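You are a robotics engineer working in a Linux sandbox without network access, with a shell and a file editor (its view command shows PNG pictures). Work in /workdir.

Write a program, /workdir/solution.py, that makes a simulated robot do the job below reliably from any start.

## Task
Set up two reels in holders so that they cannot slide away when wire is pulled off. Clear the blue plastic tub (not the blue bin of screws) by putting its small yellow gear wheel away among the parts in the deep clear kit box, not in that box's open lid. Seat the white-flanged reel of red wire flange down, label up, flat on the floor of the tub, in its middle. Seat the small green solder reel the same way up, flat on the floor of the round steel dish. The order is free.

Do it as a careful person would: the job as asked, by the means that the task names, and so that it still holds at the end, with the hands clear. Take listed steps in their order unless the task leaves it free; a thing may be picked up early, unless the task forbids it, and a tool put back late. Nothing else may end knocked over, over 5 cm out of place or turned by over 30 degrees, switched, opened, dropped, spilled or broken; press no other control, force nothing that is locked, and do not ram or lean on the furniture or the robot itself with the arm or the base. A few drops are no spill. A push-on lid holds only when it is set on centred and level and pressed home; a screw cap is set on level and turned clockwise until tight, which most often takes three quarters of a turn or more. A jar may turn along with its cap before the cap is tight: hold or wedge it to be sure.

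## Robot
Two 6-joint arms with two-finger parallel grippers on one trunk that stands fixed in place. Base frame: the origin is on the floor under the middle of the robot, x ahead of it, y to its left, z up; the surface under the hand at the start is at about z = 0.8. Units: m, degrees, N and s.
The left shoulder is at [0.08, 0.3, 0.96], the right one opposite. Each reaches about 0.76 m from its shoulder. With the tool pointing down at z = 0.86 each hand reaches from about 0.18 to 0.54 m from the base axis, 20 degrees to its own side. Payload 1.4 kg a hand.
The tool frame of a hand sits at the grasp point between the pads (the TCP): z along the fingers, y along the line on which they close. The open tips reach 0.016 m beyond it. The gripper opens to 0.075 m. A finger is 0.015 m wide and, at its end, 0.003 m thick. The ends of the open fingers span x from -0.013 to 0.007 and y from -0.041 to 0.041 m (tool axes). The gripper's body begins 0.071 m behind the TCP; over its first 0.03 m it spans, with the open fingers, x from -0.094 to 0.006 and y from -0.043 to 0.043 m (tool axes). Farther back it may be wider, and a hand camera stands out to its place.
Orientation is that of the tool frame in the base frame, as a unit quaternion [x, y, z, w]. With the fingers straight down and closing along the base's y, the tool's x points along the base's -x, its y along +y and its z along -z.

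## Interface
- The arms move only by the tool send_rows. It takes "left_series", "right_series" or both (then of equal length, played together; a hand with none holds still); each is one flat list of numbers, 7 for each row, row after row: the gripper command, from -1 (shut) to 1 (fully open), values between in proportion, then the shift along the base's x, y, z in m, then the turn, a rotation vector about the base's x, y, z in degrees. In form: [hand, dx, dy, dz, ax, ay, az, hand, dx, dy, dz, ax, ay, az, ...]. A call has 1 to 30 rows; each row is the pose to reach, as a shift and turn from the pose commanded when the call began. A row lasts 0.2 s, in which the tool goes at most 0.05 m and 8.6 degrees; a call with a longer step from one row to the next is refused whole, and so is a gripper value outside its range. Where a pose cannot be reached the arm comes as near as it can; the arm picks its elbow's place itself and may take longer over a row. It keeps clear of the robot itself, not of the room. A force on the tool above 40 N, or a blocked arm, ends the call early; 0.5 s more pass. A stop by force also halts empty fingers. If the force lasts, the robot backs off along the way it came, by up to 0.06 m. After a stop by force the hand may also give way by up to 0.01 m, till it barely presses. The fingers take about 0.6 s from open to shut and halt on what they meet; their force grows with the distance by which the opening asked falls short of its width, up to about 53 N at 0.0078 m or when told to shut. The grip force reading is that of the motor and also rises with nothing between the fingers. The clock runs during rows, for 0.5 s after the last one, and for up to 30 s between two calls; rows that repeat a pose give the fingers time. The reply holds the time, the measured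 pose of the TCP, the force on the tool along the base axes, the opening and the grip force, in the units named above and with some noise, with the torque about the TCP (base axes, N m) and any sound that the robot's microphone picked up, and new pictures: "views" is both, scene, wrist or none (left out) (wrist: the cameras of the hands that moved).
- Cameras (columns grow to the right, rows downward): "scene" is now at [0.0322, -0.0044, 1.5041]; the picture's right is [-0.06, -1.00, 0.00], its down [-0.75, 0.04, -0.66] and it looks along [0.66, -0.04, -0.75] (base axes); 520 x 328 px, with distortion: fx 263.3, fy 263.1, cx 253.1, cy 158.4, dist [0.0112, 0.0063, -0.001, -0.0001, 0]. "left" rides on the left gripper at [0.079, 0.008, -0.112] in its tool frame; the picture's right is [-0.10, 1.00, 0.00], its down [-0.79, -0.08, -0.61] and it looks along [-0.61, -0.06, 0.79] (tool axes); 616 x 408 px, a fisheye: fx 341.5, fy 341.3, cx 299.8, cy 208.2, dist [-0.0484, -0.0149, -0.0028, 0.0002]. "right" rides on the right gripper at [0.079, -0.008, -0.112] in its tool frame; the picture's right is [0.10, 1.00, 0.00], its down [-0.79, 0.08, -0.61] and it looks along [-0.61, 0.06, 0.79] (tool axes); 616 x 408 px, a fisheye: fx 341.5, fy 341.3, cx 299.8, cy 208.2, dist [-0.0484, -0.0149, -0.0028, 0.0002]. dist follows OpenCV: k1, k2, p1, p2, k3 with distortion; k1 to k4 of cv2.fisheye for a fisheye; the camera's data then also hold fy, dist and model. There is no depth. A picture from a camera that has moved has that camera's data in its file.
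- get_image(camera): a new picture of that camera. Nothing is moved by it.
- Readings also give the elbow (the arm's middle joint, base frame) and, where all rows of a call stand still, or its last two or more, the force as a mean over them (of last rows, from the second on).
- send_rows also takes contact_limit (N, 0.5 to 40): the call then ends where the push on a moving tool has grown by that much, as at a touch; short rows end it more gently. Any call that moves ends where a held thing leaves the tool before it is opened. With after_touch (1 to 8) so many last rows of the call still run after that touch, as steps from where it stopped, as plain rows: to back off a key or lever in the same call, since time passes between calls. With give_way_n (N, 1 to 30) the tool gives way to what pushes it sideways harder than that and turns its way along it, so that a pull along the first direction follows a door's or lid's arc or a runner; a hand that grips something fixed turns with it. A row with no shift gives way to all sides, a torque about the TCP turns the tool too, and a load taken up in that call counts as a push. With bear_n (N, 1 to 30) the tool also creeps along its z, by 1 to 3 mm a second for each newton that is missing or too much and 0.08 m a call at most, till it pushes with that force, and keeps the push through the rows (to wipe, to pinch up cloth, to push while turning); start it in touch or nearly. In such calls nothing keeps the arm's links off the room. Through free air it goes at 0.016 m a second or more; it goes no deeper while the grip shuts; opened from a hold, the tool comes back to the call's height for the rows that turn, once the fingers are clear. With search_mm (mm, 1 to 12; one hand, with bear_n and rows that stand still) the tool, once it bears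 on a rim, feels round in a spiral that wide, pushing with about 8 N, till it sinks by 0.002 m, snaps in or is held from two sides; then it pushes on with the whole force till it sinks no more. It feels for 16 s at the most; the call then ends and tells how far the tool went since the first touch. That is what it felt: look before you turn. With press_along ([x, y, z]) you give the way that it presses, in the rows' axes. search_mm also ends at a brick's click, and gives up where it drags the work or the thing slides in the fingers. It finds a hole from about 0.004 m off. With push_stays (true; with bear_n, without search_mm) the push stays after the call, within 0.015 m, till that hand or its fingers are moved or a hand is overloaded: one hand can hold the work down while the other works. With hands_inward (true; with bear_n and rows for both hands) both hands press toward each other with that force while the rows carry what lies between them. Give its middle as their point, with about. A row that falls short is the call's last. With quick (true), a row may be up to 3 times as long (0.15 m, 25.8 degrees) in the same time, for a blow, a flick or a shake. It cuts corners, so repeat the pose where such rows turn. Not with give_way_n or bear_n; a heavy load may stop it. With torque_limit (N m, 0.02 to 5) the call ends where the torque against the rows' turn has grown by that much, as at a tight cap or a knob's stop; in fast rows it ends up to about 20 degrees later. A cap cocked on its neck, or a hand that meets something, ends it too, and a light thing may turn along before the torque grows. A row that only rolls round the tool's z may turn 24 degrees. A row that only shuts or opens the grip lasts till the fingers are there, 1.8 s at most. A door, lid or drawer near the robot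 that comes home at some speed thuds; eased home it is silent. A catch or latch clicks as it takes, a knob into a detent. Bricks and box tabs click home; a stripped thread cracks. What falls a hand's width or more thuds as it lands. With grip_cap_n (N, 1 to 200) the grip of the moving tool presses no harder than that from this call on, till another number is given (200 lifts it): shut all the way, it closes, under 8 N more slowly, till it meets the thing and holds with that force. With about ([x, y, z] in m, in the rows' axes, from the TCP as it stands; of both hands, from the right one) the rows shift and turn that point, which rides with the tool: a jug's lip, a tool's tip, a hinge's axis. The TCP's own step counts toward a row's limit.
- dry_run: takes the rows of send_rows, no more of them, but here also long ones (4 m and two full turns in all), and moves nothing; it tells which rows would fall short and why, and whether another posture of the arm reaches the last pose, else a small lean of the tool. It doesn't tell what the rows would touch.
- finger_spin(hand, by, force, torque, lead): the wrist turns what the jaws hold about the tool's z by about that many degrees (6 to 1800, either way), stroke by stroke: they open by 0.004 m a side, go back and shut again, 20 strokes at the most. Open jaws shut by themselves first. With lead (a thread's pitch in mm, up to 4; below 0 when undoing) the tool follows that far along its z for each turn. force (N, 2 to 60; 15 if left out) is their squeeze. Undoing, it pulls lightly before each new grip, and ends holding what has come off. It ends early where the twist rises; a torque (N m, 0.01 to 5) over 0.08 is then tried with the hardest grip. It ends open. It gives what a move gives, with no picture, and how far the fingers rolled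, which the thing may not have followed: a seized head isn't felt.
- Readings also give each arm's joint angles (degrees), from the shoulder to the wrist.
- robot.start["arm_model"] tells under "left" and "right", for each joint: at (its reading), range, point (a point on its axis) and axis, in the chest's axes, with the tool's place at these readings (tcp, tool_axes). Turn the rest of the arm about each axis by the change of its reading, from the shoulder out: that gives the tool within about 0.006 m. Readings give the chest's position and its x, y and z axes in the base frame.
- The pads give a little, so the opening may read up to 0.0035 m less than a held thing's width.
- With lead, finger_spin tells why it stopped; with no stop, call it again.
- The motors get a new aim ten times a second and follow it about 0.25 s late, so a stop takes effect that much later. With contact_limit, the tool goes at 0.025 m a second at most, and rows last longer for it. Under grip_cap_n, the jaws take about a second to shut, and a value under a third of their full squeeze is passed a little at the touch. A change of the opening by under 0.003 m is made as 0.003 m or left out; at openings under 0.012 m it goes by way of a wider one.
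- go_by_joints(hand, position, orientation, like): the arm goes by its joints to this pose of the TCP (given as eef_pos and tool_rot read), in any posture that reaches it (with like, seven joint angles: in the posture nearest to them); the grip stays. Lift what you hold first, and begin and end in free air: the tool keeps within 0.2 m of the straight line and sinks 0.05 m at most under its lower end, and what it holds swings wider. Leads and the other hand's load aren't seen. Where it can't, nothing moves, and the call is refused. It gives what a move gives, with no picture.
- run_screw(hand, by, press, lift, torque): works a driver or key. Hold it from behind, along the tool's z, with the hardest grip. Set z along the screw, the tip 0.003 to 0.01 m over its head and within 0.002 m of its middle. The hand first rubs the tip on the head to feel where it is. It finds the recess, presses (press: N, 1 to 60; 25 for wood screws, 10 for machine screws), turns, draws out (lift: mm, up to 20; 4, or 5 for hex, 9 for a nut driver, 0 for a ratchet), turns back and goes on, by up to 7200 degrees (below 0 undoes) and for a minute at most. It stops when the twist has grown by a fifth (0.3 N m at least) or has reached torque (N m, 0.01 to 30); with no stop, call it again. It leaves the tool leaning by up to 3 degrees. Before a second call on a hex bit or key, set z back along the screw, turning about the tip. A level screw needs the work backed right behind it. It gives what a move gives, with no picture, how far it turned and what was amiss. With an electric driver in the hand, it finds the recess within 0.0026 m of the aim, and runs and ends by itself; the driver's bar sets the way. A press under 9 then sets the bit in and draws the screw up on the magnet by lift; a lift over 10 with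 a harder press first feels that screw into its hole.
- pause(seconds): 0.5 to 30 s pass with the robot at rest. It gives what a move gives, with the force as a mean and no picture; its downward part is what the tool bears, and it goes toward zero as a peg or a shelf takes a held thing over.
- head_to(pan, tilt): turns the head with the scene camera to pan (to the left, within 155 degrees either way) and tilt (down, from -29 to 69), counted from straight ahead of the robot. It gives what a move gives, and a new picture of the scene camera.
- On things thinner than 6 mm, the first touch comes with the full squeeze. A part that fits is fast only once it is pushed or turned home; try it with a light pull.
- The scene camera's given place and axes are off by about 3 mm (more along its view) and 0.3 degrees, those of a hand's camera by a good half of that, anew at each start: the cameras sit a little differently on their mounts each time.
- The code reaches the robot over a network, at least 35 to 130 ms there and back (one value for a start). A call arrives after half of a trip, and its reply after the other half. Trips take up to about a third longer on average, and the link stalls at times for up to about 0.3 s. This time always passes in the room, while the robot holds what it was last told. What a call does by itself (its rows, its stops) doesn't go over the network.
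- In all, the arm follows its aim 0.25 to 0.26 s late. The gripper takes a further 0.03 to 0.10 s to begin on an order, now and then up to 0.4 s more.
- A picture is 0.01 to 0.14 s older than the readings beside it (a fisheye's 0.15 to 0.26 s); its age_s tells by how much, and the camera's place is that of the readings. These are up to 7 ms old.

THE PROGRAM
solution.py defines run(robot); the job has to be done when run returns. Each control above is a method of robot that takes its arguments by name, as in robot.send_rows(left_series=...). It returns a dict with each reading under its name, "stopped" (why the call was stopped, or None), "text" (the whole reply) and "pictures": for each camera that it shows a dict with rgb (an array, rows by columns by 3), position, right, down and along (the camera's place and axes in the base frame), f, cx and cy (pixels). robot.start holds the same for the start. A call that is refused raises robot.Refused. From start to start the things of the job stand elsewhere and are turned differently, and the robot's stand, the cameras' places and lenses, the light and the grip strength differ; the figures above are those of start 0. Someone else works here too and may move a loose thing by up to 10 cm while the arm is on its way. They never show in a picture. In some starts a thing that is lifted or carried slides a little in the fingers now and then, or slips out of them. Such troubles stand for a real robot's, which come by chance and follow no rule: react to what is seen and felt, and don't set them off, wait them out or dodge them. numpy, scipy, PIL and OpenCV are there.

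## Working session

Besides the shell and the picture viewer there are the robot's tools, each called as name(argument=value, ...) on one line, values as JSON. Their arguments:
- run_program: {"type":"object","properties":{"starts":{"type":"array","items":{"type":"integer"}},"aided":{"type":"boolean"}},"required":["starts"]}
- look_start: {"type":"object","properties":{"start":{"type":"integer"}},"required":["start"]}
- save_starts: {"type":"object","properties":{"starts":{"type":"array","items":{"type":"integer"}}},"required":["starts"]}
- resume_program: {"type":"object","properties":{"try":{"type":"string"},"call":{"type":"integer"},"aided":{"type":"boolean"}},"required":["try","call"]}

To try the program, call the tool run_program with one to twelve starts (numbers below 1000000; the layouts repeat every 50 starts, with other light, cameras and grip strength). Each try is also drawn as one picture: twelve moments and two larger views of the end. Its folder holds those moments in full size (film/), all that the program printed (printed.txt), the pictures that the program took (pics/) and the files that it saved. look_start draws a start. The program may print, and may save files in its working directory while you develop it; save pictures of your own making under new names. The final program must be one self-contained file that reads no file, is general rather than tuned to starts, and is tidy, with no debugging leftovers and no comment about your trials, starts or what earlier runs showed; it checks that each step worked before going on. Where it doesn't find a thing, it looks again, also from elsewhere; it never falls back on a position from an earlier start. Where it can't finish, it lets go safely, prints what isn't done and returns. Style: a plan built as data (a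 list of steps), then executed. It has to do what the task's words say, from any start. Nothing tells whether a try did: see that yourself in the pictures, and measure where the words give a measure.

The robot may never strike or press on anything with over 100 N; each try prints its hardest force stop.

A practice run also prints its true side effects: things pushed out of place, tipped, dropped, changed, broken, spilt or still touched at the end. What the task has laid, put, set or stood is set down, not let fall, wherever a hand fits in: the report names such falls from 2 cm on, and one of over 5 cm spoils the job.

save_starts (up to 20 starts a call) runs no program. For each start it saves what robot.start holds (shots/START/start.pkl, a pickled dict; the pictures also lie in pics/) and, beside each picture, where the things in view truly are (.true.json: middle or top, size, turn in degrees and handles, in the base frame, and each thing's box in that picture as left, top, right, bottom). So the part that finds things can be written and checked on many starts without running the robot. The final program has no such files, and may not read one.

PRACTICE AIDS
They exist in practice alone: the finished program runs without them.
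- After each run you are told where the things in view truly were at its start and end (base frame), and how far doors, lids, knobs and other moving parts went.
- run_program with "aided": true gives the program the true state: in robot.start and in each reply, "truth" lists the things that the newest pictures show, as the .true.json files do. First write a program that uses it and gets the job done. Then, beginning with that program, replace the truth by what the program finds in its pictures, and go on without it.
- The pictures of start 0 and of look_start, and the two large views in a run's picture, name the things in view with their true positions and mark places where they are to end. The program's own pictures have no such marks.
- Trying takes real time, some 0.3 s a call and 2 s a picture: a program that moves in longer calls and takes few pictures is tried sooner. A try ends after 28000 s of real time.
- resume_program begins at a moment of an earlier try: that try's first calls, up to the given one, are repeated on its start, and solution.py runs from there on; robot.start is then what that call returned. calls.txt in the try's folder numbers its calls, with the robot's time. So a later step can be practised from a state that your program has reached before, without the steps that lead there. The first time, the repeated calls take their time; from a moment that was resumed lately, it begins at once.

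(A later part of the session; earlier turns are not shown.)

```bash
cd /workdir && cat sol/1_shapes.py sol/2_vision.py
```

```text
"""Clear the gear wheel out of the tub and seat two reels in their holders.

Things are found by fitting simple coloured shapes to the pictures: roughly
with the head camera, then exactly, relative to the fingers, with the camera
of the hand that works. The job itself is the list PLAN at the end.
"""
from copy import copy
from dataclasses import dataclass, field, replace

import cv2
import numpy as np
from scipy.spatial.transform import Rotation

TABLE = 0.8
UP = np.array([0.0, 0.0, 1.0])


# ------------------------------------------------------------------ geometry

def unit(v):
    v = np.asarray(v, float)
    return v / (np.linalg.norm(v, axis=-1, keepdims=True) + 1e-12)


def turn(vector):
    """Rotation matrix of a rotation vector in degrees."""
    return Rotation.from_rotvec(vector, degrees=True).as_matrix()


def turn_between(a, b):
    """Rotation vector (degrees) that takes orientation a to b."""
    return Rotation.from_matrix(b @ a.T).as_rotvec(degrees=True)


def swing(a, b):
    """The least rotation that takes direction a to direction b."""
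    axis = np.cross(a, b)
    return turn(unit(axis) * np.degrees(np.arctan2(np.linalg.norm(axis), np.dot(a, b))))


def apart(a, b):
    """Distance of two places, seen from above."""
    return float(np.hypot(a[0] - b[0], a[1] - b[1]))


def at_height(place, z):
    return np.array([place[0], place[1], z])


def ramp(x, zero, one):
    return np.clip((x - zero) / (one - zero), 0.0, 1.0)


def cylinder(radius, *heights):
    a = np.linspace(0, 2 * np.pi, 40, endpoint=False)
    return np.vstack([np.c_[radius * np.cos(a), radius * np.sin(a), np.full(40, z)] for z in heights])


def block(length, width, *heights, corner=0.0005, at=(0.0, 0.0), yaw=0.0, pitch=0.0):
    """Corners of a block with rounded upright edges."""
    a = np.radians([quarter + k for quarter in (0, 90, 180, 270) for k in (1, 30, 60, 89)])
    way = np.c_[np.cos(a), np.sin(a)]
    outline = np.sign(way) * [length / 2 - corner, width / 2 - corner] + corner * way
    middle = np.mean(heights)
    points = np.vstack([np.c_[outline, np.full(16, z - middle)] for z in heights])
    return points @ (turn(UP * yaw) @ turn([pitch, 0, 0])).T + [at[0], at[1], middle]


# -------------------------------------------------------------------- things

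@dataclass(frozen=True, eq=False)
class Kind:
    """The shape of a thing, with its foot at the origin."""
    name: str
    size: tuple             # length, width, height
    parts: tuple            # what is seen of it: convex parts as (colour, points)
    marks: tuple = ()       # colours to know it by; the first is searched for
    solids: tuple = ()      # what a hand may hit: convex plateaus, the later on or within the earlier
    period: float = 0.0     # turn after which it looks the same; 0 for a round thing
    sure: float = 0.4       # least score at which it counts as seen


@dataclass
class Thing:
    """A thing of some kind at some place."""
    kind: Kind
    foot: np.ndarray
    axes: np.ndarray = field(default_factory=lambda: np.eye(3))
    score: float = 0.0

    def world(self, points):
        return np.asarray(points) @ self.axes.T + self.foot

    def local(self, points):
        return (np.asarray(points) - self.foot) @ self.axes

    @property
    def up(self):
        return self.axes[:, 2]

    @property
    def top(self):
        return self.world([0, 0, self.kind.size[2]])

    @property
    def middle(self):
        return self.world([0, 0, self.kind.size[2] / 2])

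    @property
    def lean(self):
        return float(np.degrees(np.arccos(np.clip(self.up[2], -1, 1))))

    def covers(self, place, margin=0.0):
        """Whether a place lies within the thing's outline, seen from above."""
        x, y, _ = abs(self.local(place))
        length, width, _ = np.divide(self.kind.size, 2) + margin
        return bool(x < length and y < width if self.kind.period else np.hypot(x, y) < length)


def reel(name, radius, height, thick, wound, flange, wire, marks):
    parts = (("hole", cylinder(0.0057, -0.0002)),
             (flange, cylinder(radius, 0, thick)),
             (wire, cylinder(wound, thick, height - thick)),
             (flange, cylinder(radius, height - thick, height)),
             ("hole", cylinder(0.0057, height + 0.0002)))
    return Kind(name, (2 * radius, 2 * radius, height), parts, marks, (cylinder(radius, 0, height),))


TUB_FLOOR, DISH_FLOOR, BOX_FLOOR = 0.004, 0.014, 0.038
WIRE = reel("wire reel", 0.035, 0.045, 0.0028, 0.0292, "plain", "red", ("red", "hole"))
SOLDER = reel("solder reel", 0.026, 0.0264, 0.0017, 0.0219, "green", "steel", ("green", "hole"))
GEAR = Kind("gear wheel", (0.026, 0.026, 0.006), (("yellow", cylinder(0.013, 0.0055, 0.006)),), ("yellow",),
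            (cylinder(0.013, 0, 0.01),))
TUB = Kind("tub", (0.084, 0.1, 0.036),
           (("blue", np.vstack([block(0.0804, 0.0964, 0, corner=0.0065), block(0.084, 0.1, 0.034, 0.036, corner=0.0065)])),
            ("inside", block(0.0762, 0.0922, 0.0361, corner=0.005))),
           ("blue",), (block(0.084, 0.1, 0.036, corner=0.0065), block(0.077, 0.093, TUB_FLOOR, corner=0.004)), period=180)
DISH = Kind("dish", (0.129, 0.129, 0.03),
            (("steel", np.vstack([cylinder(0.056, 0.012), cylinder(0.0645, 0.029)])), ("steel", cylinder(0.063, 0.03))),
            (), (cylinder(0.065, 0.03), cylinder(0.055, DISH_FLOOR)), sure=0.3)
BOX_PARTS = (("sky", block(0.041, 0.043, 0.052, at=(0.018, 0.031), yaw=13, pitch=16)),
             ("pink", block(0.042, 0.013, 0.044, at=(0.027, 0.001), yaw=13, pitch=16)),
             ("navy", block(0.023, 0.012, 0.038, 0.058, at=(0.002, -0.058), yaw=16)),
             ("red", block(0.028, 0.015, 0.038, 0.053, at=(-0.023, 0.042), yaw=10)),
             ("dark", block(0.016, 0.019, 0.038, 0.055, at=(-0.011, 0.003), yaw=13)),
             ("dark", block(0.004, 0.036, 0.038, 0.065, at=(-0.068, 0.017))),
             ("dark", block(0.02, 0.022, 0.04, 0.062, at=(-0.054, 0.017), corner=0.004)),
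             ("dark", block(0.014, 0.008, 0.0555, 0.0585, at=(-0.089, -0.041), yaw=10)),
             ("green", block(0.004, 0.044, 0.035, 0.061, at=(-0.066, 0.076))))
BOX_LEAD = (block(0.008, 0.03, 0.06, at=(-0.07, -0.05)), block(0.035, 0.005, 0.063, at=(-0.05, -0.071), yaw=-22),
            block(0.07, 0.005, 0.072, at=(0, -0.078)), block(0.032, 0.012, 0.067, at=(0.002, -0.058), yaw=16))
BOX = Kind("kit box", (0.177, 0.218, 0.055), BOX_PARTS, ("sky", "navy", "red", "dark"),
           (block(0.03, 0.13, 0.056, at=(-0.1, 0)), block(0.177, 0.218, 0.055), block(0.162, 0.204, BOX_FLOOR),
            block(0.17, 0.218, 0.055, at=(0.175, 0)), *(points for _, points in BOX_PARTS), *BOX_LEAD),
           period=360, sure=0.25)
SUPPLY = Kind("power supply", (0.131, 0.171, 0.129),
              (("plain", block(0.1, 0.171, 0, 0.129)), ("dark", block(0.001, 0.171, 0.002, 0.129, at=(-0.0505, 0)))),
              ("dark",), (block(0.14, 0.175, 0.129, at=(-0.002, 0)),), period=360, sure=0.55)
FIXTURES, LOOSE = (SUPPLY, BOX, TUB, DISH), (WIRE, SOLDER, GEAR)
FLOORS = {TUB: TUB_FLOOR, DISH: DISH_FLOOR, BOX: BOX_FLOOR}


def finger_tips(gap):
    """The ends of both fingers, in the tool's axes."""
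    tip = np.array([[0.0055, 0, 0.016], [-0.005, 0, 0.016], [0.0055, 0.003, 0.016], [-0.005, 0.003, 0.016],
                    [-0.018, 0, -0.001], [0.006, 0, -0.001], [0.006, 0.008, -0.001]]) + [0, gap / 2 + 0.0003, 0]
    return Kind("fingers", (0.02, gap, 0.016), (("dark", tip), ("dark", tip * [1, -1, 1])), ("dark",))


def hand_parts(gap):
    """Convex parts that together cover what a hand's camera sees of the hand."""
    tip = finger_tips(gap).parts[0][1]
    root = np.array([[x, gap / 2 + y, -0.055] for x in (-0.075, 0.006) for y in (0, 0.034)])
    finger = np.vstack([tip[4:], root])
    body = block(0.1, 0.15, -0.1, -0.052, at=(-0.044, 0))
    return [tip, finger, tip * [1, -1, 1], finger * [1, -1, 1], body]


# -------------------------------------------------------------------- vision

# How much of a colour a pixel has (for edges), and whether it is of that colour (for areas).
TONES = {
    "red": lambda r, g, b: r - (g + b) / 2,
    "pink": lambda r, g, b: r - (g + b) / 2,
    "green": lambda r, g, b: 2.5 * (g - (r + b) / 2),
    "blue": lambda r, g, b: b - r,
    "sky": lambda r, g, b: (g + b) / 2 - r,
    "navy": lambda r, g, b: b - (r + g) / 2,
    "yellow": lambda r, g, b: (r + g) / 2 - b,
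    "dark": lambda r, g, b: -(r + g + b) / 6,
    "hole": lambda r, g, b: -(r + g + b) / 6,
}
COLOURS = {
    "red": lambda r, g, b, v: ramp((r - np.maximum(g, b) - abs(g - b)) / v, 0.15, 0.45),
    "green": lambda r, g, b, v: ramp((g - np.maximum(r, b)) / v, 0.03, 0.12),
    "blue": lambda r, g, b, v: ramp(np.minimum(b - r, 3 * (g - r)) / v, 0.1, 0.25) * ramp((b - g) / v, 0.55, 0.4),
    "sky": lambda r, g, b, v: ramp(np.minimum(g - r, 2 * (b - g)), 0.1, 0.2),
    "navy": lambda r, g, b, v: ramp((b - np.maximum(r, g)) / v, 0.15, 0.4),
    "yellow": lambda r, g, b, v: ramp((np.minimum(r, g) - b - abs(r - g)) / v, 0.08, 0.25),
    "dark": lambda r, g, b, v: ramp(v, 0.6, 0.4),
}


class View:
    """A picture, balanced so that the table is white, and the camera that took it."""

    def __init__(self, picture):
        u, _, vt = np.linalg.svd(np.array([picture["right"], picture["down"], picture["along"]], float).T)
        self.axes = u @ vt
        self.eye = np.asarray(picture["position"], float)
        self.focal = picture["f"]
        self.lens = np.array([[picture["f"], 0, picture["cx"]],
                              [0, picture.get("fy", picture["f"]), picture["cy"]], [0, 0, 1.0]])
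        self.dist = np.asarray(picture.get("dist", np.zeros(5)), float)
        self.fisheye = picture.get("model") == "fisheye"
        rgb = cv2.GaussianBlur(picture["rgb"].astype(np.float32), (0, 0), 0.9 if self.fisheye else 0.5)
        some = rgb[::4, ::4].reshape(-1, 3)
        light = some.mean(axis=1)
        low, high = np.percentile(light, [60, 92])
        self.rgb = rgb / np.median(some[(light >= low) & (light <= high)], axis=0)
        self.grey = self.rgb.mean(axis=2)
        self.open = np.zeros(self.grey.shape, np.float32)
        self.open[2:-2, 2:-2] = 1
        if self.fisheye:
            rows, columns = np.indices(self.grey.shape)
            self.open[np.hypot(columns - picture["cx"], rows - picture["cy"]) > 0.92 * self.focal] = 0
        self.layers = {}

    def project(self, points):
        x, y, z = ((np.reshape(points, (-1, 3)) - self.eye) @ self.axes).T
        k = self.dist
        if self.fisheye:
            r = np.hypot(x, y) + 1e-12
            angle = np.minimum(np.arctan2(r, z), 1.45)
            scale = angle * np.polyval([k[3], k[2], k[1], k[0], 1], angle ** 2) / r
            x, y = x * scale, y * scale
        else:
            x, y = x / np.maximum(z, 0.01), y / np.maximum(z, 0.01)
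            r2 = np.minimum(x * x + y * y, 3.0)
            scale = np.polyval([k[4], k[1], k[0], 1], r2)
            x, y = (x * scale + 2 * k[2] * x * y + k[3] * (r2 + 2 * x * x),
                    y * scale + 2 * k[3] * x * y + k[2] * (r2 + 2 * y * y))
        return np.c_[x, y] * np.diag(self.lens)[:2] + self.lens[:2, 2]

    def rays(self, pixels):
        undistort = cv2.fisheye.undistortPoints if self.fisheye else cv2.undistortPoints
        flat = undistort(np.reshape(pixels, (-1, 1, 2)).astype(float), self.lens, self.dist)[:, 0]
        return unit(np.c_[flat, np.ones(len(flat))]) @ self.axes.T

    def on_level(self, ray, z):
        """Where a ray meets the level z."""
        return self.eye + ray * (z - self.eye[2]) / min(ray[2], -0.05)

    def tone(self, colour):
        if colour not in TONES:
            return np.zeros_like(self.grey)
        if ("tone", colour) not in self.layers:
            self.layers["tone", colour] = TONES[colour](*cv2.split(self.rgb))
        return self.layers["tone", colour]

    def share(self, colour):
        if colour not in self.layers:
            self.layers[colour] = COLOURS[colour](*cv2.split(self.rgb), self.grey + 0.08).astype(np.float32)
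        return self.layers[colour]

    def hide(self, parts, margin=4):
        """Leave out of all fits what these convex parts cover."""
        for points in parts:
            points = np.vstack([points, (points + np.roll(points, 1, axis=0)) / 2])
            outline = cv2.convexHull(np.clip(self.project(points), -2000, 2000).astype(np.int32))
            cv2.fillConvexPoly(self.open, outline, 0)
            cv2.polylines(self.open, [outline], True, 0, max(1, 2 * margin))

    def without(self, parts, margin=1):
        """The same view with some parts hidden."""
        view = copy(self)
        view.open = self.open.copy()
        view.hide(parts, margin if self.fisheye else 0)
        return view

    def into(self, tub):
        """The same view with the tub's near walls hidden."""
        corners = np.multiply(tub.kind.size, [[0.5, 0.5, 1], [-0.5, 0.5, 1], [-0.5, -0.5, 1], [0.5, -0.5, 1]])
        rims = [np.array(ends) for ends in zip(corners, np.roll(corners, 1, axis=0))]
        return self.without([tub.world(np.vstack([rim, rim * [0.92, 0.93, 1], rim * [1, 1, 0]])) for rim in rims
                             if (tub.local(self.eye) - rim.mean(axis=0))[:2] @ rim.mean(axis=0)[:2] > 0])


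def sample(layer, pixels):
    """Values of a picture layer at an array of pixel places."""
    pixels = np.asarray(pixels, np.float32)
    grid = pixels if pixels.ndim == 3 else pixels[None]
    return cv2.remap(layer, grid, None, cv2.INTER_LINEAR).reshape(pixels.shape[:-1])


class Outline:
    """How a thing would look from a camera: the outlines of its parts, the farthest first."""

    def __init__(self, view, thing):
        self.view = view
        self.axes = swing(UP, unit(thing.middle - view.eye))
        self.parts = []
        placed = [(colour, thing.world(points)) for colour, points in thing.kind.parts]
        for colour, points in sorted(placed, key=lambda p: -np.linalg.norm(p[1].mean(axis=0) - view.eye)):
            flat = self.flatten(points)
            order = cv2.convexHull((flat * 1000).astype(np.float32), returnPoints=False)[:, 0]
            self.parts.append((colour, points[order], flat[order]))

    def flatten(self, points):
        seen = (points - self.view.eye) @ self.axes
        return seen[:, :2] / np.maximum(seen[:, 2:], 0.005)

    def raise_(self, flat):
        return self.view.eye + np.c_[flat, np.ones(len(flat))] @ self.axes.T

    def owner(self, flat):
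        """Number of the part that shows at each place, or -1."""
        owner = np.full(len(flat), -1)
        for number, (_, _, corners) in enumerate(self.parts):
            side = np.roll(corners, -1, axis=0) - corners
            outward = np.c_[side[:, 1], -side[:, 0]]
            owner[(flat @ outward.T <= (corners * outward).sum(axis=1)).all(axis=1)] = number
        return owner

    def colour_of(self, owner):
        return np.array([part[0] for part in self.parts] + ["table"])[owner]

    def patch(self, colour, count=18):
        """Rays on and around the parts of a colour: points, pixels, the colour due at each."""
        corners = np.vstack([part[2] for part in self.parts if part[0] == colour][-1 if colour == "hole" else 0:])
        low, high = corners.min(axis=0), corners.max(axis=0)
        margin = 0.15 * (high - low) + 1.5 / self.view.focal
        flat = np.stack(np.meshgrid(*np.linspace(low - margin, high + margin, count).T), axis=-1).reshape(-1, 2)
        points = self.raise_(flat)
        return points, self.view.project(points), self.colour_of(self.owner(flat))

    def borders(self):
        """Points on the borders that show, their outward normals in the picture, the colours on both sides."""
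        pixel = 1 / self.view.focal
        for number, (colour, points, flat) in enumerate(self.parts):
            side = np.roll(flat, -1, axis=0) - flat
            run = np.r_[0, np.cumsum(np.linalg.norm(side, axis=1) + 1e-9)]
            count = int(np.clip(run[-1] / pixel / 2, 12, 110))
            along = (np.arange(count) + 0.5) * run[-1] / count
            k = np.searchsorted(run, along) - 1
            share = ((along - run[k]) / (run[k + 1] - run[k]))[:, None]
            places = points[k] + share * (np.roll(points, -1, axis=0)[k] - points[k])
            here, outward = self.flatten(places), unit(np.c_[side[k, 1], -side[k, 0]])
            beyond = self.owner(here + outward * pixel)
            shows = (self.owner(here - outward * pixel * 0.3) == number) & (beyond < number)
            ahead = self.view.project(self.raise_(here + unit(side[k]) * pixel)) - self.view.project(places)
            normals = unit(np.c_[ahead[:, 1], -ahead[:, 0]])
            others = self.colour_of(beyond)
            for other in sorted(set(others[shows])):
                chosen = shows & (others == other)
                yield places[chosen], normals[chosen], colour, other


def likeness(view, thing):
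    """How well the picture shows the thing's colours where they are due, from 0 to 1."""
    outline, scores = Outline(view, thing), []
    for colour in thing.kind.marks:
        _, pixels, due = outline.patch(colour)
        free = sample(view.open, pixels) > 0.99
        on, off = free & (due == colour), free & (due != colour) & (due != "inside")
        if on.sum() < max(3, 0.25 * (due == colour).sum()) or not off.any():
            if not scores:
                return 0.0
        elif colour == "hole":
            grey = sample(view.grey, pixels)
            scores.append(ramp(grey[on].mean() / (grey[off].mean() + 0.01), 1.0, 0.55))
        else:
            has = sample(view.share(colour), pixels)
            scores.append(max(0.0, has[on].mean() - has[off].mean()))
    scores = sorted(scores)[-3:]
    return float((np.mean(scores) + 2 * scores[0]) / 3)


def ringness(view, thing):
    """How well a ring of edges in the picture runs along the thing's rim, from 0 to 1."""
    radii = thing.kind.size[0] / 2 * np.linspace(0.94, 1.02, 5)
    pixels = np.array([view.project(thing.world(cylinder(r, thing.kind.size[2]))) for r in radii])
    along = unit(np.roll(pixels, 1, axis=1) - np.roll(pixels, -1, axis=1))
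    across = np.stack([along[..., 1], -along[..., 0]], axis=-1)
    crossing, running = (abs(sample(view.grey, pixels + way) - sample(view.grey, pixels - way))
                         for way in (across, along))
    clear = ramp((crossing - running).mean(axis=0), 0.01, 0.05) * (1 - sample(view.share("navy"), pixels[2]))
    free = sample(view.open, pixels).min(axis=0) > 0.99
    return float(clear[free].sum() / max(free.sum(), 16))


def find_edges(view, thing, reach):
    """Match border points of a thing to edges within reach (pixels): points, normals, edges, weights."""
    steps = np.arange(-reach - 1, reach + 1.01, 0.5)
    found = []
    for points, normals, inner, outer in Outline(view, thing).borders():
        coloured = inner in TONES or outer in TONES
        if (inner == outer and coloured) or (not coloured and thing.kind.marks and reach > 2):
            continue
        pixels = view.project(points)
        lines = pixels[:, None] + steps[:, None] * normals[:, None]
        if inner == "hole":
            outer = "table"
        values = sample(view.tone(inner), lines) - sample(view.tone(outer), lines) if coloured \
            else sample(view.grey, lines)
        fall = (values[:, :-2] - values[:, 2:]) * (sample(view.open, lines)[:, 1:-1] > 0.99)
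        fall = fall if coloured else abs(fall) / 2
        best = (fall * (1 - 0.4 * (steps[1:-1] / reach) ** 2))[:, 1:-1].argmax(axis=1) + 1
        before, peak, after = (fall[np.arange(len(best)), best + k] for k in (-1, 0, 1))
        offset = np.clip(0.5 * (before - after) / np.minimum(before - 2 * peak + after, -1e-6), -1, 1)
        weight = ramp(peak, 0.008, 0.04) * (peak >= np.maximum(before, after) - 0.002) * (before != 0) * (after != 0)
        keep = sample(view.open, pixels) > 0.99
        edges = pixels + (steps[best + 1] + 0.5 * offset)[:, None] * normals
        found.append((points[keep], normals[keep], edges[keep], weight[keep]))
    return [np.concatenate(column) for column in zip(*found)] if found else [np.zeros(0)] * 4


def fit(view, start, reaches, lean=0.0, rise=0.0, slide=0.05, spin=20.0):
    """Move a thing till its borders lie on the picture's edges.

    lean and spin (degrees), rise and slide (m) tell how far it may be from where it starts.
    """
    doubt = np.maximum([slide, slide, rise, lean, lean, spin if start.kind.period else 0], 1e-6)
    pivot, change, thing = start.top, np.zeros(6), start

    def moved(by):
        rotation = turn(by[3:] * doubt[3:])
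        return replace(start, foot=pivot + rotation @ (start.foot - pivot) + by[:3] * doubt[:3],
                       axes=rotation @ start.axes)

    for reach in reaches:
        points, normals, edges, weights = find_edges(view, thing, reach)
        if weights.sum() < 5:
            break
        local = thing.local(points)

        def misses(by):
            return ((view.project(moved(by).world(local)) - edges) * normals).sum(axis=1)

        slopes = np.array([(misses(change + 0.001 * e) - misses(change)) / 0.001 for e in np.eye(6)]).T
        for spread in (reach / 2, reach / 3, reach / 4):
            miss = misses(change)
            trust = weights / (1 + (miss / max(spread, 0.5)) ** 2) / max(1.5, reach) ** 2
            change = change - np.linalg.solve(slopes.T @ (slopes * trust[:, None]) + np.eye(6),
                                              slopes.T @ (trust * miss) + change)
        thing = moved(change)
    return replace(thing, score=(likeness if thing.kind.marks else ringness)(view, thing))


def blobs(view, colour, least):
    """Mean rays and solid angles of the patches of a colour."""
    mask = ((view.share(colour) > 0.5) & (view.open > 0)).astype(np.uint8)
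    mask = cv2.morphologyEx(mask, cv2.MORPH_CLOSE, np.ones((3, 3), np.uint8))
    _, _, stats, centres = cv2.connectedComponentsWithStats(mask)
    return [(view.rays(centre)[0], area) for centre, area in zip(centres[1:], stats[1:, cv2.CC_STAT_AREA])
            if area >= least]


def on_bench(place):
    return 0.15 < place[0] < 0.95 and abs(place[1]) < 0.7


def put_on_blob(view, thing, ray, area):
    """Shift a thing sideways till its first mark lies on a blob; None if the sizes don't agree."""
    colour = thing.kind.marks[0]
    z = np.mean([thing.world(points)[:, 2].mean() for name, points in thing.kind.parts if name == colour])
    goal = view.on_level(ray, z)
    if not on_bench(goal):
        return None
    thing = replace(thing, foot=thing.foot + at_height(goal - thing.middle, 0))
    for _ in range(3):
        points, pixels, due = Outline(view, thing).patch(colour)
        on = ((due == colour) | (due == "inside")) & (sample(view.open, pixels) > 0.5)
        if not on.any():
            return None
        thing = replace(thing, foot=thing.foot + goal - view.on_level(unit(points[on].mean(axis=0) - view.eye), z))
    due_area = on.mean() * cv2.contourArea(cv2.convexHull(pixels.astype(np.float32)))
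    return thing if 0.2 < area / (due_area + 1) < 2.5 else None


def ring_guess(view, kind, z, around, span):
    """The place where the picture, seen from above, best shows a grey ring of a thing's size."""
    step = 0.002
    offsets = np.arange(-span - kind.size[0] / 2, span + kind.size[0] / 2, step)
    x, y = np.meshgrid(around[0] + offsets, around[1] + offsets)
    pixels = view.project(np.stack([x, y, np.full(x.shape, z + kind.size[2])], axis=-1)).reshape(*x.shape, 2)
    grey = cv2.GaussianBlur(sample(view.grey, pixels), (0, 0), 0.8)
    usable = sample(view.open * (1 - view.share("navy")), pixels)
    slope = cv2.Sobel(grey, -1, 1, 0) + 1j * cv2.Sobel(grey, -1, 0, 1)
    ways = cv2.erode(usable, np.ones((5, 5))) * slope ** 2 / (abs(slope) ** 2 + 0.15 ** 2)
    near = np.arange(-40, 41) * step
    place = near[None] + 1j * near[:, None] + 1e-9
    ring = np.exp(-0.5 * ((abs(place) - kind.size[0] / 2 + 0.002) / 0.002) ** 2)
    ring = ring / ring.sum() * (place / abs(place)) ** 2
    votes = sum(cv2.filter2D(part(ways).astype(np.float32), -1, part(ring), borderType=cv2.BORDER_CONSTANT)
                for part in (np.real, np.imag))
    best = np.unravel_index(votes.argmax(), votes.shape)
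    return [Thing(kind, np.array([x[best], y[best], z]))] if votes[best] > (0.25 if view.fisheye else 0.58) else []


def guesses_of(view, kind, z, around, span):
    """Rough places for an upright thing with its foot at the level z, within a span around a place."""
    if not kind.marks:
        return ring_guess(view, kind, z, around, span)
    guesses = []
    for ray, area in blobs(view, kind.marks[0], 60 if view.fisheye else 8):
        turned = [put_on_blob(view, Thing(kind, UP * z, turn(UP * yaw)), ray, area)
                  for yaw in np.arange(0, kind.period or 1, 15)]
        turned = [replace(thing, score=likeness(view, thing)) for thing in turned
                  if thing and apart(thing.foot, around) < span]
        guesses += sorted(turned, key=lambda thing: -thing.score)[:1]
    return sorted(guesses, key=lambda thing: -thing.score)[:4]


def refine(view, start):
    """Fit a thing to a view: upright to the head camera's, in any attitude to a hand camera's."""
    return fit(view, start, (16, 12, 8, 4, 2, 2), lean=4, rise=0.006) if view.fisheye else fit(view, start, (4, 3, 2))


def best_of(things):
    """The match with the best score, if that is good enough."""
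    best = max(things, key=lambda thing: thing.score, default=None)
    return best if best and best.score >= best.kind.sure else None


def leanings(thing, angle):
    """A thing leant about its top to all sides."""
    rotations = [turn(angle * np.array([np.cos(a), np.sin(a), 0])) for a in np.arange(6) * np.pi / 3]
    return [replace(thing, foot=thing.top + r @ (thing.foot - thing.top), axes=r @ thing.axes) for r in rotations]


def litter(view, places):
    """How surely something other than the bare table shows at places."""
    vivid = (view.rgb.max(axis=2) - view.rgb.min(axis=2)) / (view.grey + 0.08)
    other = np.maximum(ramp(vivid, 0.15, 0.3), ramp(view.grey, 0.6, 0.45)) * view.open
    return sample(other.astype(np.float32), view.project(places).reshape(*places.shape[:2], 2))
```

```bash
cd /workdir && cat sol/3_arm.py
```

```text
# ---------------------------------------------------------------------- arms

OPEN = 0.075        # widest opening of a gripper
TIPS = np.array([0.0, 0.0, 0.017])
HUB = (0, 0, 0.01)
LOW_THINGS = 0.032  # height allowed for whatever else lies on the bench


class Stuck(Exception):
    """A step can't go on the way it was begun."""


class Moved(Stuck):
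    """A thing is no longer where the hand was going."""


def tool_axes(heading, tilt, roll=0.0):
    """Tool axes with the fingers tilted from straight down toward a heading; takes arrays too."""
    angles = np.stack(np.broadcast_arrays(heading, 180 - np.asarray(tilt, float), roll), axis=-1)
    return Rotation.from_euler("ZYZ", angles, degrees=True).as_matrix()


def hand_points(gap):
    """Points on the fingers, body and camera of a hand, in the tool's axes."""
    sections = ((0.016, -0.005, 0.003), (0.008, -0.012, 0.005), (0, -0.018, 0.008), (-0.01, -0.028, 0.012),
                (-0.022, -0.04, 0.018), (-0.036, -0.055, 0.025), (-0.055, -0.075, 0.033))
    fingers = [(x, side * (gap / 2 + y), z) for z, back, thick in sections for x in (back, back / 2, 0.006)
               for y in (0, thick) for side in (-1, 1)]
    body = [(x, y, z) for x in (-0.094, -0.044, 0.006) for y in (-0.055, 0, 0.055) for z in (-0.07, -0.1, -0.16)]
    camera = [(x, y, z) for x in (0.03, 0.05, 0.072, 0.099) for y in (-0.022, 0, 0.022) for z in (-0.107, -0.135)]
    return np.array(fingers + body + camera)


class Terrain:
    """A map of how high the known things stand, and of where unknown ones lie."""
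    STEP, CORNER, SHAPE = 0.002, np.array([0.0, -0.7]), (700, 500)

    def __init__(self, things, clutter=None):
        self.heights, self.grown = np.full(self.SHAPE, TABLE, np.float32), {}
        self.clutter = np.zeros(self.SHAPE, np.float32) if clutter is None else clutter
        for thing in things:
            own = np.zeros_like(self.heights)
            for points in thing.kind.solids:
                points = thing.world(points)
                outline = cv2.convexHull(np.int32((points[:, :2] - self.CORNER) / self.STEP * 16))
                cv2.fillConvexPoly(own, outline, float(points[:, 2].max()), shift=4)
            self.heights = np.maximum(self.heights, own)

    @classmethod
    def clutter_in(cls, view):
        rows, columns = np.indices(cls.SHAPE) * cls.STEP
        places = np.stack([columns + cls.CORNER[0], rows + cls.CORNER[1], np.full(cls.SHAPE, TABLE + 0.012)], axis=-1)
        return cv2.blur(cv2.dilate(litter(view, places), np.ones((5, 5))), (7, 7))

    def cells(self, points):
        cells = np.rint((points[..., :2] - self.CORNER) / self.STEP).astype(int)
        return np.clip(cells[..., 1], 0, self.SHAPE[0] - 1), np.clip(cells[..., 0], 0, self.SHAPE[1] - 1)

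    def room(self, points, margin):
        """How high points are above all that stands within a margin around them."""
        if margin not in self.grown:
            size = 2 * round(margin / self.STEP) + 1
            self.grown[margin] = cv2.dilate(self.heights, cv2.getStructuringElement(cv2.MORPH_ELLIPSE, (size, size)))
        return points[..., 2] - self.grown[margin][self.cells(points)]

    def risk(self, points):
        """How likely points are to be inside an unknown thing."""
        return self.clutter[self.cells(points)] * ramp(points[..., 2] - TABLE, LOW_THINGS + 0.005, 0.015)


class Arm:
    """What an arm can reach, from the robot's own model of it."""

    def __init__(self, model, chest):
        base, shoulder, _, elbow, wrist, hinge, roller = np.array(model["point"]) + chest
        tcp, axes = np.array(model["tcp"]) + chest, np.array(model["tool_axes"]).T
        self.base = at_height(base, shoulder[2])
        self.ahead = apart(base, shoulder)
        self.length = np.linalg.norm(elbow - shoulder) + np.linalg.norm(wrist - elbow)
        self.hinge = np.array([(roller - tcp) @ axes[:, 0], 0, (hinge - tcp) @ axes[:, 2]])
        self.drop = np.linalg.norm(tcp + axes @ self.hinge - wrist)

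    def heading(self, place):
        return float(np.degrees(np.arctan2(place[1] - self.base[1], place[0] - self.base[0])))

    def posture(self, place, axes):
        """For tool poses: the length that the arm has to spare, and its wrist's side bend and roll in degrees."""
        hinge = place + axes @ self.hinge - self.base
        out = unit(hinge * [1, 1, 0])
        side, along = np.cross(UP, out), axes[..., 2]
        bend = (along * side).sum(axis=-1)
        wrist = hinge - self.drop * unit(along - bend[..., None] * side) - self.ahead * out
        roll = np.arctan2((axes[..., 0] * side).sum(axis=-1), (axes[..., 1] * side).sum(axis=-1))
        return self.length - np.linalg.norm(wrist, axis=-1), np.degrees(np.arcsin(bend)), np.degrees(roll)

    def strain(self, place, axes):
        """A cost for tool poses: under 1 where they are easy, over 10 where they are out of reach."""
        spare, bend, roll = self.posture(place, axes)
        return (ramp(spare, 0.04, 0.012) + 3 * ramp(spare, 0.018, 0.008) + np.maximum(0, 0.008 - spare) * 3000
                + (bend / 40) ** 2 + 0.5 * (roll / 90) ** 2 + np.maximum(0, abs(roll) - 100)
                + np.maximum(0, abs(bend) - 65))


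class Hand:
    """One arm with its gripper and camera. Poses are the readings, corrected by what the camera has seen."""

    def __init__(self, robot, side):
        self.robot, self.side, self.reading = robot, side, robot.start
        self.arm = Arm(robot.start["arm_model"][side], np.array(robot.start["chest position"]))
        self.skew = np.eye(3)   # true tool axes in those that are read
        self.offsets = []       # where the camera has seen the fingers, from where they are due
        self.camera = None      # its place and axes in the tool's
        self.opening = OPEN
        self.load = None        # the held thing, in the tool's axes
        self.parked = False
        self.calibrate(View(robot.start["pictures"][side]))

    @property
    def place(self):
        return np.array(self.reading[self.side + "_eef_pos"])

    @property
    def read_axes(self):
        return Rotation.from_quat(self.reading[self.side + "_tool_rot"]).as_matrix()

    @property
    def axes(self):
        return self.read_axes @ self.skew

    @property
    def gap(self):
        return self.reading[self.side + "_finger_gap"]

    @property
    def held(self):
        return replace(self.load, foot=self.place + self.axes @ self.load.foot, axes=self.axes @ self.load.axes)

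    def hold(self, thing):
        self.load = replace(thing, foot=(thing.foot - self.place) @ self.axes, axes=self.axes.T @ thing.axes)

    def send(self, poses, **options):
        """Play rows of (shift, turn). True if they ran to their end."""
        grip = float(np.clip(2 * self.opening / OPEN - 1, -1, 1))
        rows = [float(value) for shift, rotation in poses for value in (grip, *shift, *rotation)]
        self.reading = self.robot.send_rows(**{self.side + "_series": rows}, **options)
        self.parked = False
        if self.load and self.gap < 0.6 * self.load.kind.size[0]:
            name, self.load = self.load.kind.name, None
            raise Stuck(f"the {name} slipped out of the fingers")
        return not self.reading["stopped"]

    def rest(self, rows=1, **options):
        self.send([(np.zeros(3), np.zeros(3))] * rows, **options)

    def set_opening(self, opening):
        self.opening = opening
        self.rest(3)

    def move(self, *places, axes=None, pace=0.035, **options):
        """Go through the places in one call, turning to the axes on the longest leg."""
        points = np.array([self.place, *places]) - self.place
        rotation = np.zeros(3) if axes is None else turn_between(self.axes, axes)
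        lengths = np.linalg.norm(np.diff(points, axis=0), axis=1)
        turning = lengths.argmax()
        counts = np.maximum(1, np.ceil(lengths / pace)).astype(int)
        counts[turning] = max(counts[turning], np.ceil(np.linalg.norm(rotation) / 7))
        poses = [(points[leg] + (points[leg + 1] - points[leg]) * share,
                  rotation * np.clip(leg - turning + share, 0, 1))
                 for leg, count in enumerate(counts) for share in np.arange(1, count + 1) / count]
        while poses:
            (shift, turned), now, poses = poses[:30][-1], poses[:30], poses[30:]
            if not self.send(now, **options):
                return False
            poses = [(s - shift, turn_between(turn(turned), turn(t))) for s, t in poses]
        return True

    def strain(self, place, axes):
        return self.arm.strain(place, axes @ self.skew.T)

    def within_reach(self, place, axes):
        """The place, drawn back toward the robot as far as is needed to reach it."""
        for _ in range(4):
            short = max(0.0, 0.01 - self.arm.posture(place, axes @ self.skew.T)[0])
            place = place - short * unit((place - self.arm.base) * [1, 1, 0])
        return place

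    def settle(self, place, axes, within):
        """Go to a pose nearby, making up for the give of the joints, till it is met within so much ahead and aside."""
        place, aside = self.within_reach(place, axes), unit(axes[:, 1] * [1, 1, 0])
        for _ in range(5):
            miss = abs(np.array([np.cross(aside, UP), aside, UP]) @ (place - self.place))
            if (miss < [*within, 0.003]).all() and np.linalg.norm(turn_between(self.axes, axes)) < 1.2:
                return
            if not self.move(place, axes=axes, pace=0.02):
                raise Stuck(f"the {self.side} hand met something")

    def lower(self, place, axes):
        """Go down slowly, stopping at a push; gives the height by which the tool is held back."""
        self.move(place, axes=axes, pace=0.01, contact_limit=12)
        return self.place[2] - place[2]

    def rise(self, z):
        """Go straight up to a height, or a little above it."""
        place, axes = at_height(self.place, z + 0.003), self.axes
        for _ in range(4):
            if self.place[2] >= z:
                return
            self.move(self.within_reach(place, axes), axes=axes, pace=0.02)

    def travel(self, place, axes, terrain):
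        """Go to a pose over the top of all that stands between."""
        place, start = self.within_reach(place, axes), self.place
        points = hand_points(self.gap)
        if self.load:
            points = np.vstack([points, self.load.world(self.load.kind.solids[0])])
        rotation, shares = turn_between(self.axes, axes), np.linspace(0, 1, 30)
        swept = np.array([start + (place - start) * s + points @ (turn(rotation * s) @ self.axes).T for s in shares])
        room = np.minimum(terrain.room(swept, 0.016), swept[..., 2] - TABLE - LOW_THINGS).min(axis=1)
        needed = start[2] + (place[2] - start[2]) * shares + 0.01 - room
        for lift in np.arange(0, 0.2, 0.003):
            first, last = (max(z, min(start[2], place[2]) + lift) for z in (start[2], place[2]))
            if (first + (last - first) * shares >= needed).all():
                break
        if first > start[2]:
            self.rise(max(needed[0], first - 0.01))
        over = self.within_reach(at_height(place, last), axes)
        if not self.move(over, place, axes=axes, pace=0.025 if self.load else 0.04):
            raise Stuck(f"the {self.side} hand met something on its way")

    def park(self, terrain):
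        """Take the hand aside, where it is clear of the work and out of the head camera's way."""
        if not self.parked:
            outward = np.sign(self.arm.base[1])
            self.travel(self.arm.base + [0.2, 0.12 * outward, 0.06], tool_axes(20 * outward, 10), terrain)
            self.parked = True

    def hull(self):
        """Points around the hand and its wrist."""
        return self.place + np.vstack([hand_points(self.gap), block(0.1, 0.1, -0.26, at=(-0.044, 0))]) @ self.axes.T

    def calibrate(self, view):
        """Note where the camera sees the empty fingers."""
        tips = fit(view, Thing(finger_tips(self.gap), self.place, self.read_axes), (8, 5, 3, 2, 2), rise=0.002, slide=0.003)
        if tips.score > 0.4:
            self.offsets.append((tips.foot - self.place) @ self.read_axes)

    def look(self):
        """A view from the hand's camera, with the hand itself left out."""
        self.rest(1)
        view = View(self.robot.get_image(camera=self.side)["pictures"][self.side])
        if not self.load and self.gap > 0.03 and len(self.offsets) < 9:
            self.calibrate(view)
        offset = np.median(self.offsets, axis=0) if self.offsets else 0
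        self.camera = (view.eye - self.place) @ self.read_axes - offset, self.read_axes.T @ view.axes
        self.align(view).hide([self.place + points @ self.axes.T for points in hand_parts(self.gap)])
        return view

    def align(self, view):
        """Put the newest view where the hand's camera is now thought to be."""
        view.eye, view.axes = self.place + self.axes @ self.camera[0], self.axes @ self.camera[1]
        return view

    def level_by(self, thing):
        """Correct the tool's axes by a thing that stands upright; gives the thing as corrected."""
        righting = swing(thing.up, UP)
        skew = self.read_axes.T @ righting @ self.axes
        if np.linalg.norm(turn_between(np.eye(3), skew)) > 9:
            return thing
        self.skew = skew
        return replace(thing, foot=self.place + righting @ (thing.foot - self.place), axes=righting @ thing.axes)
```

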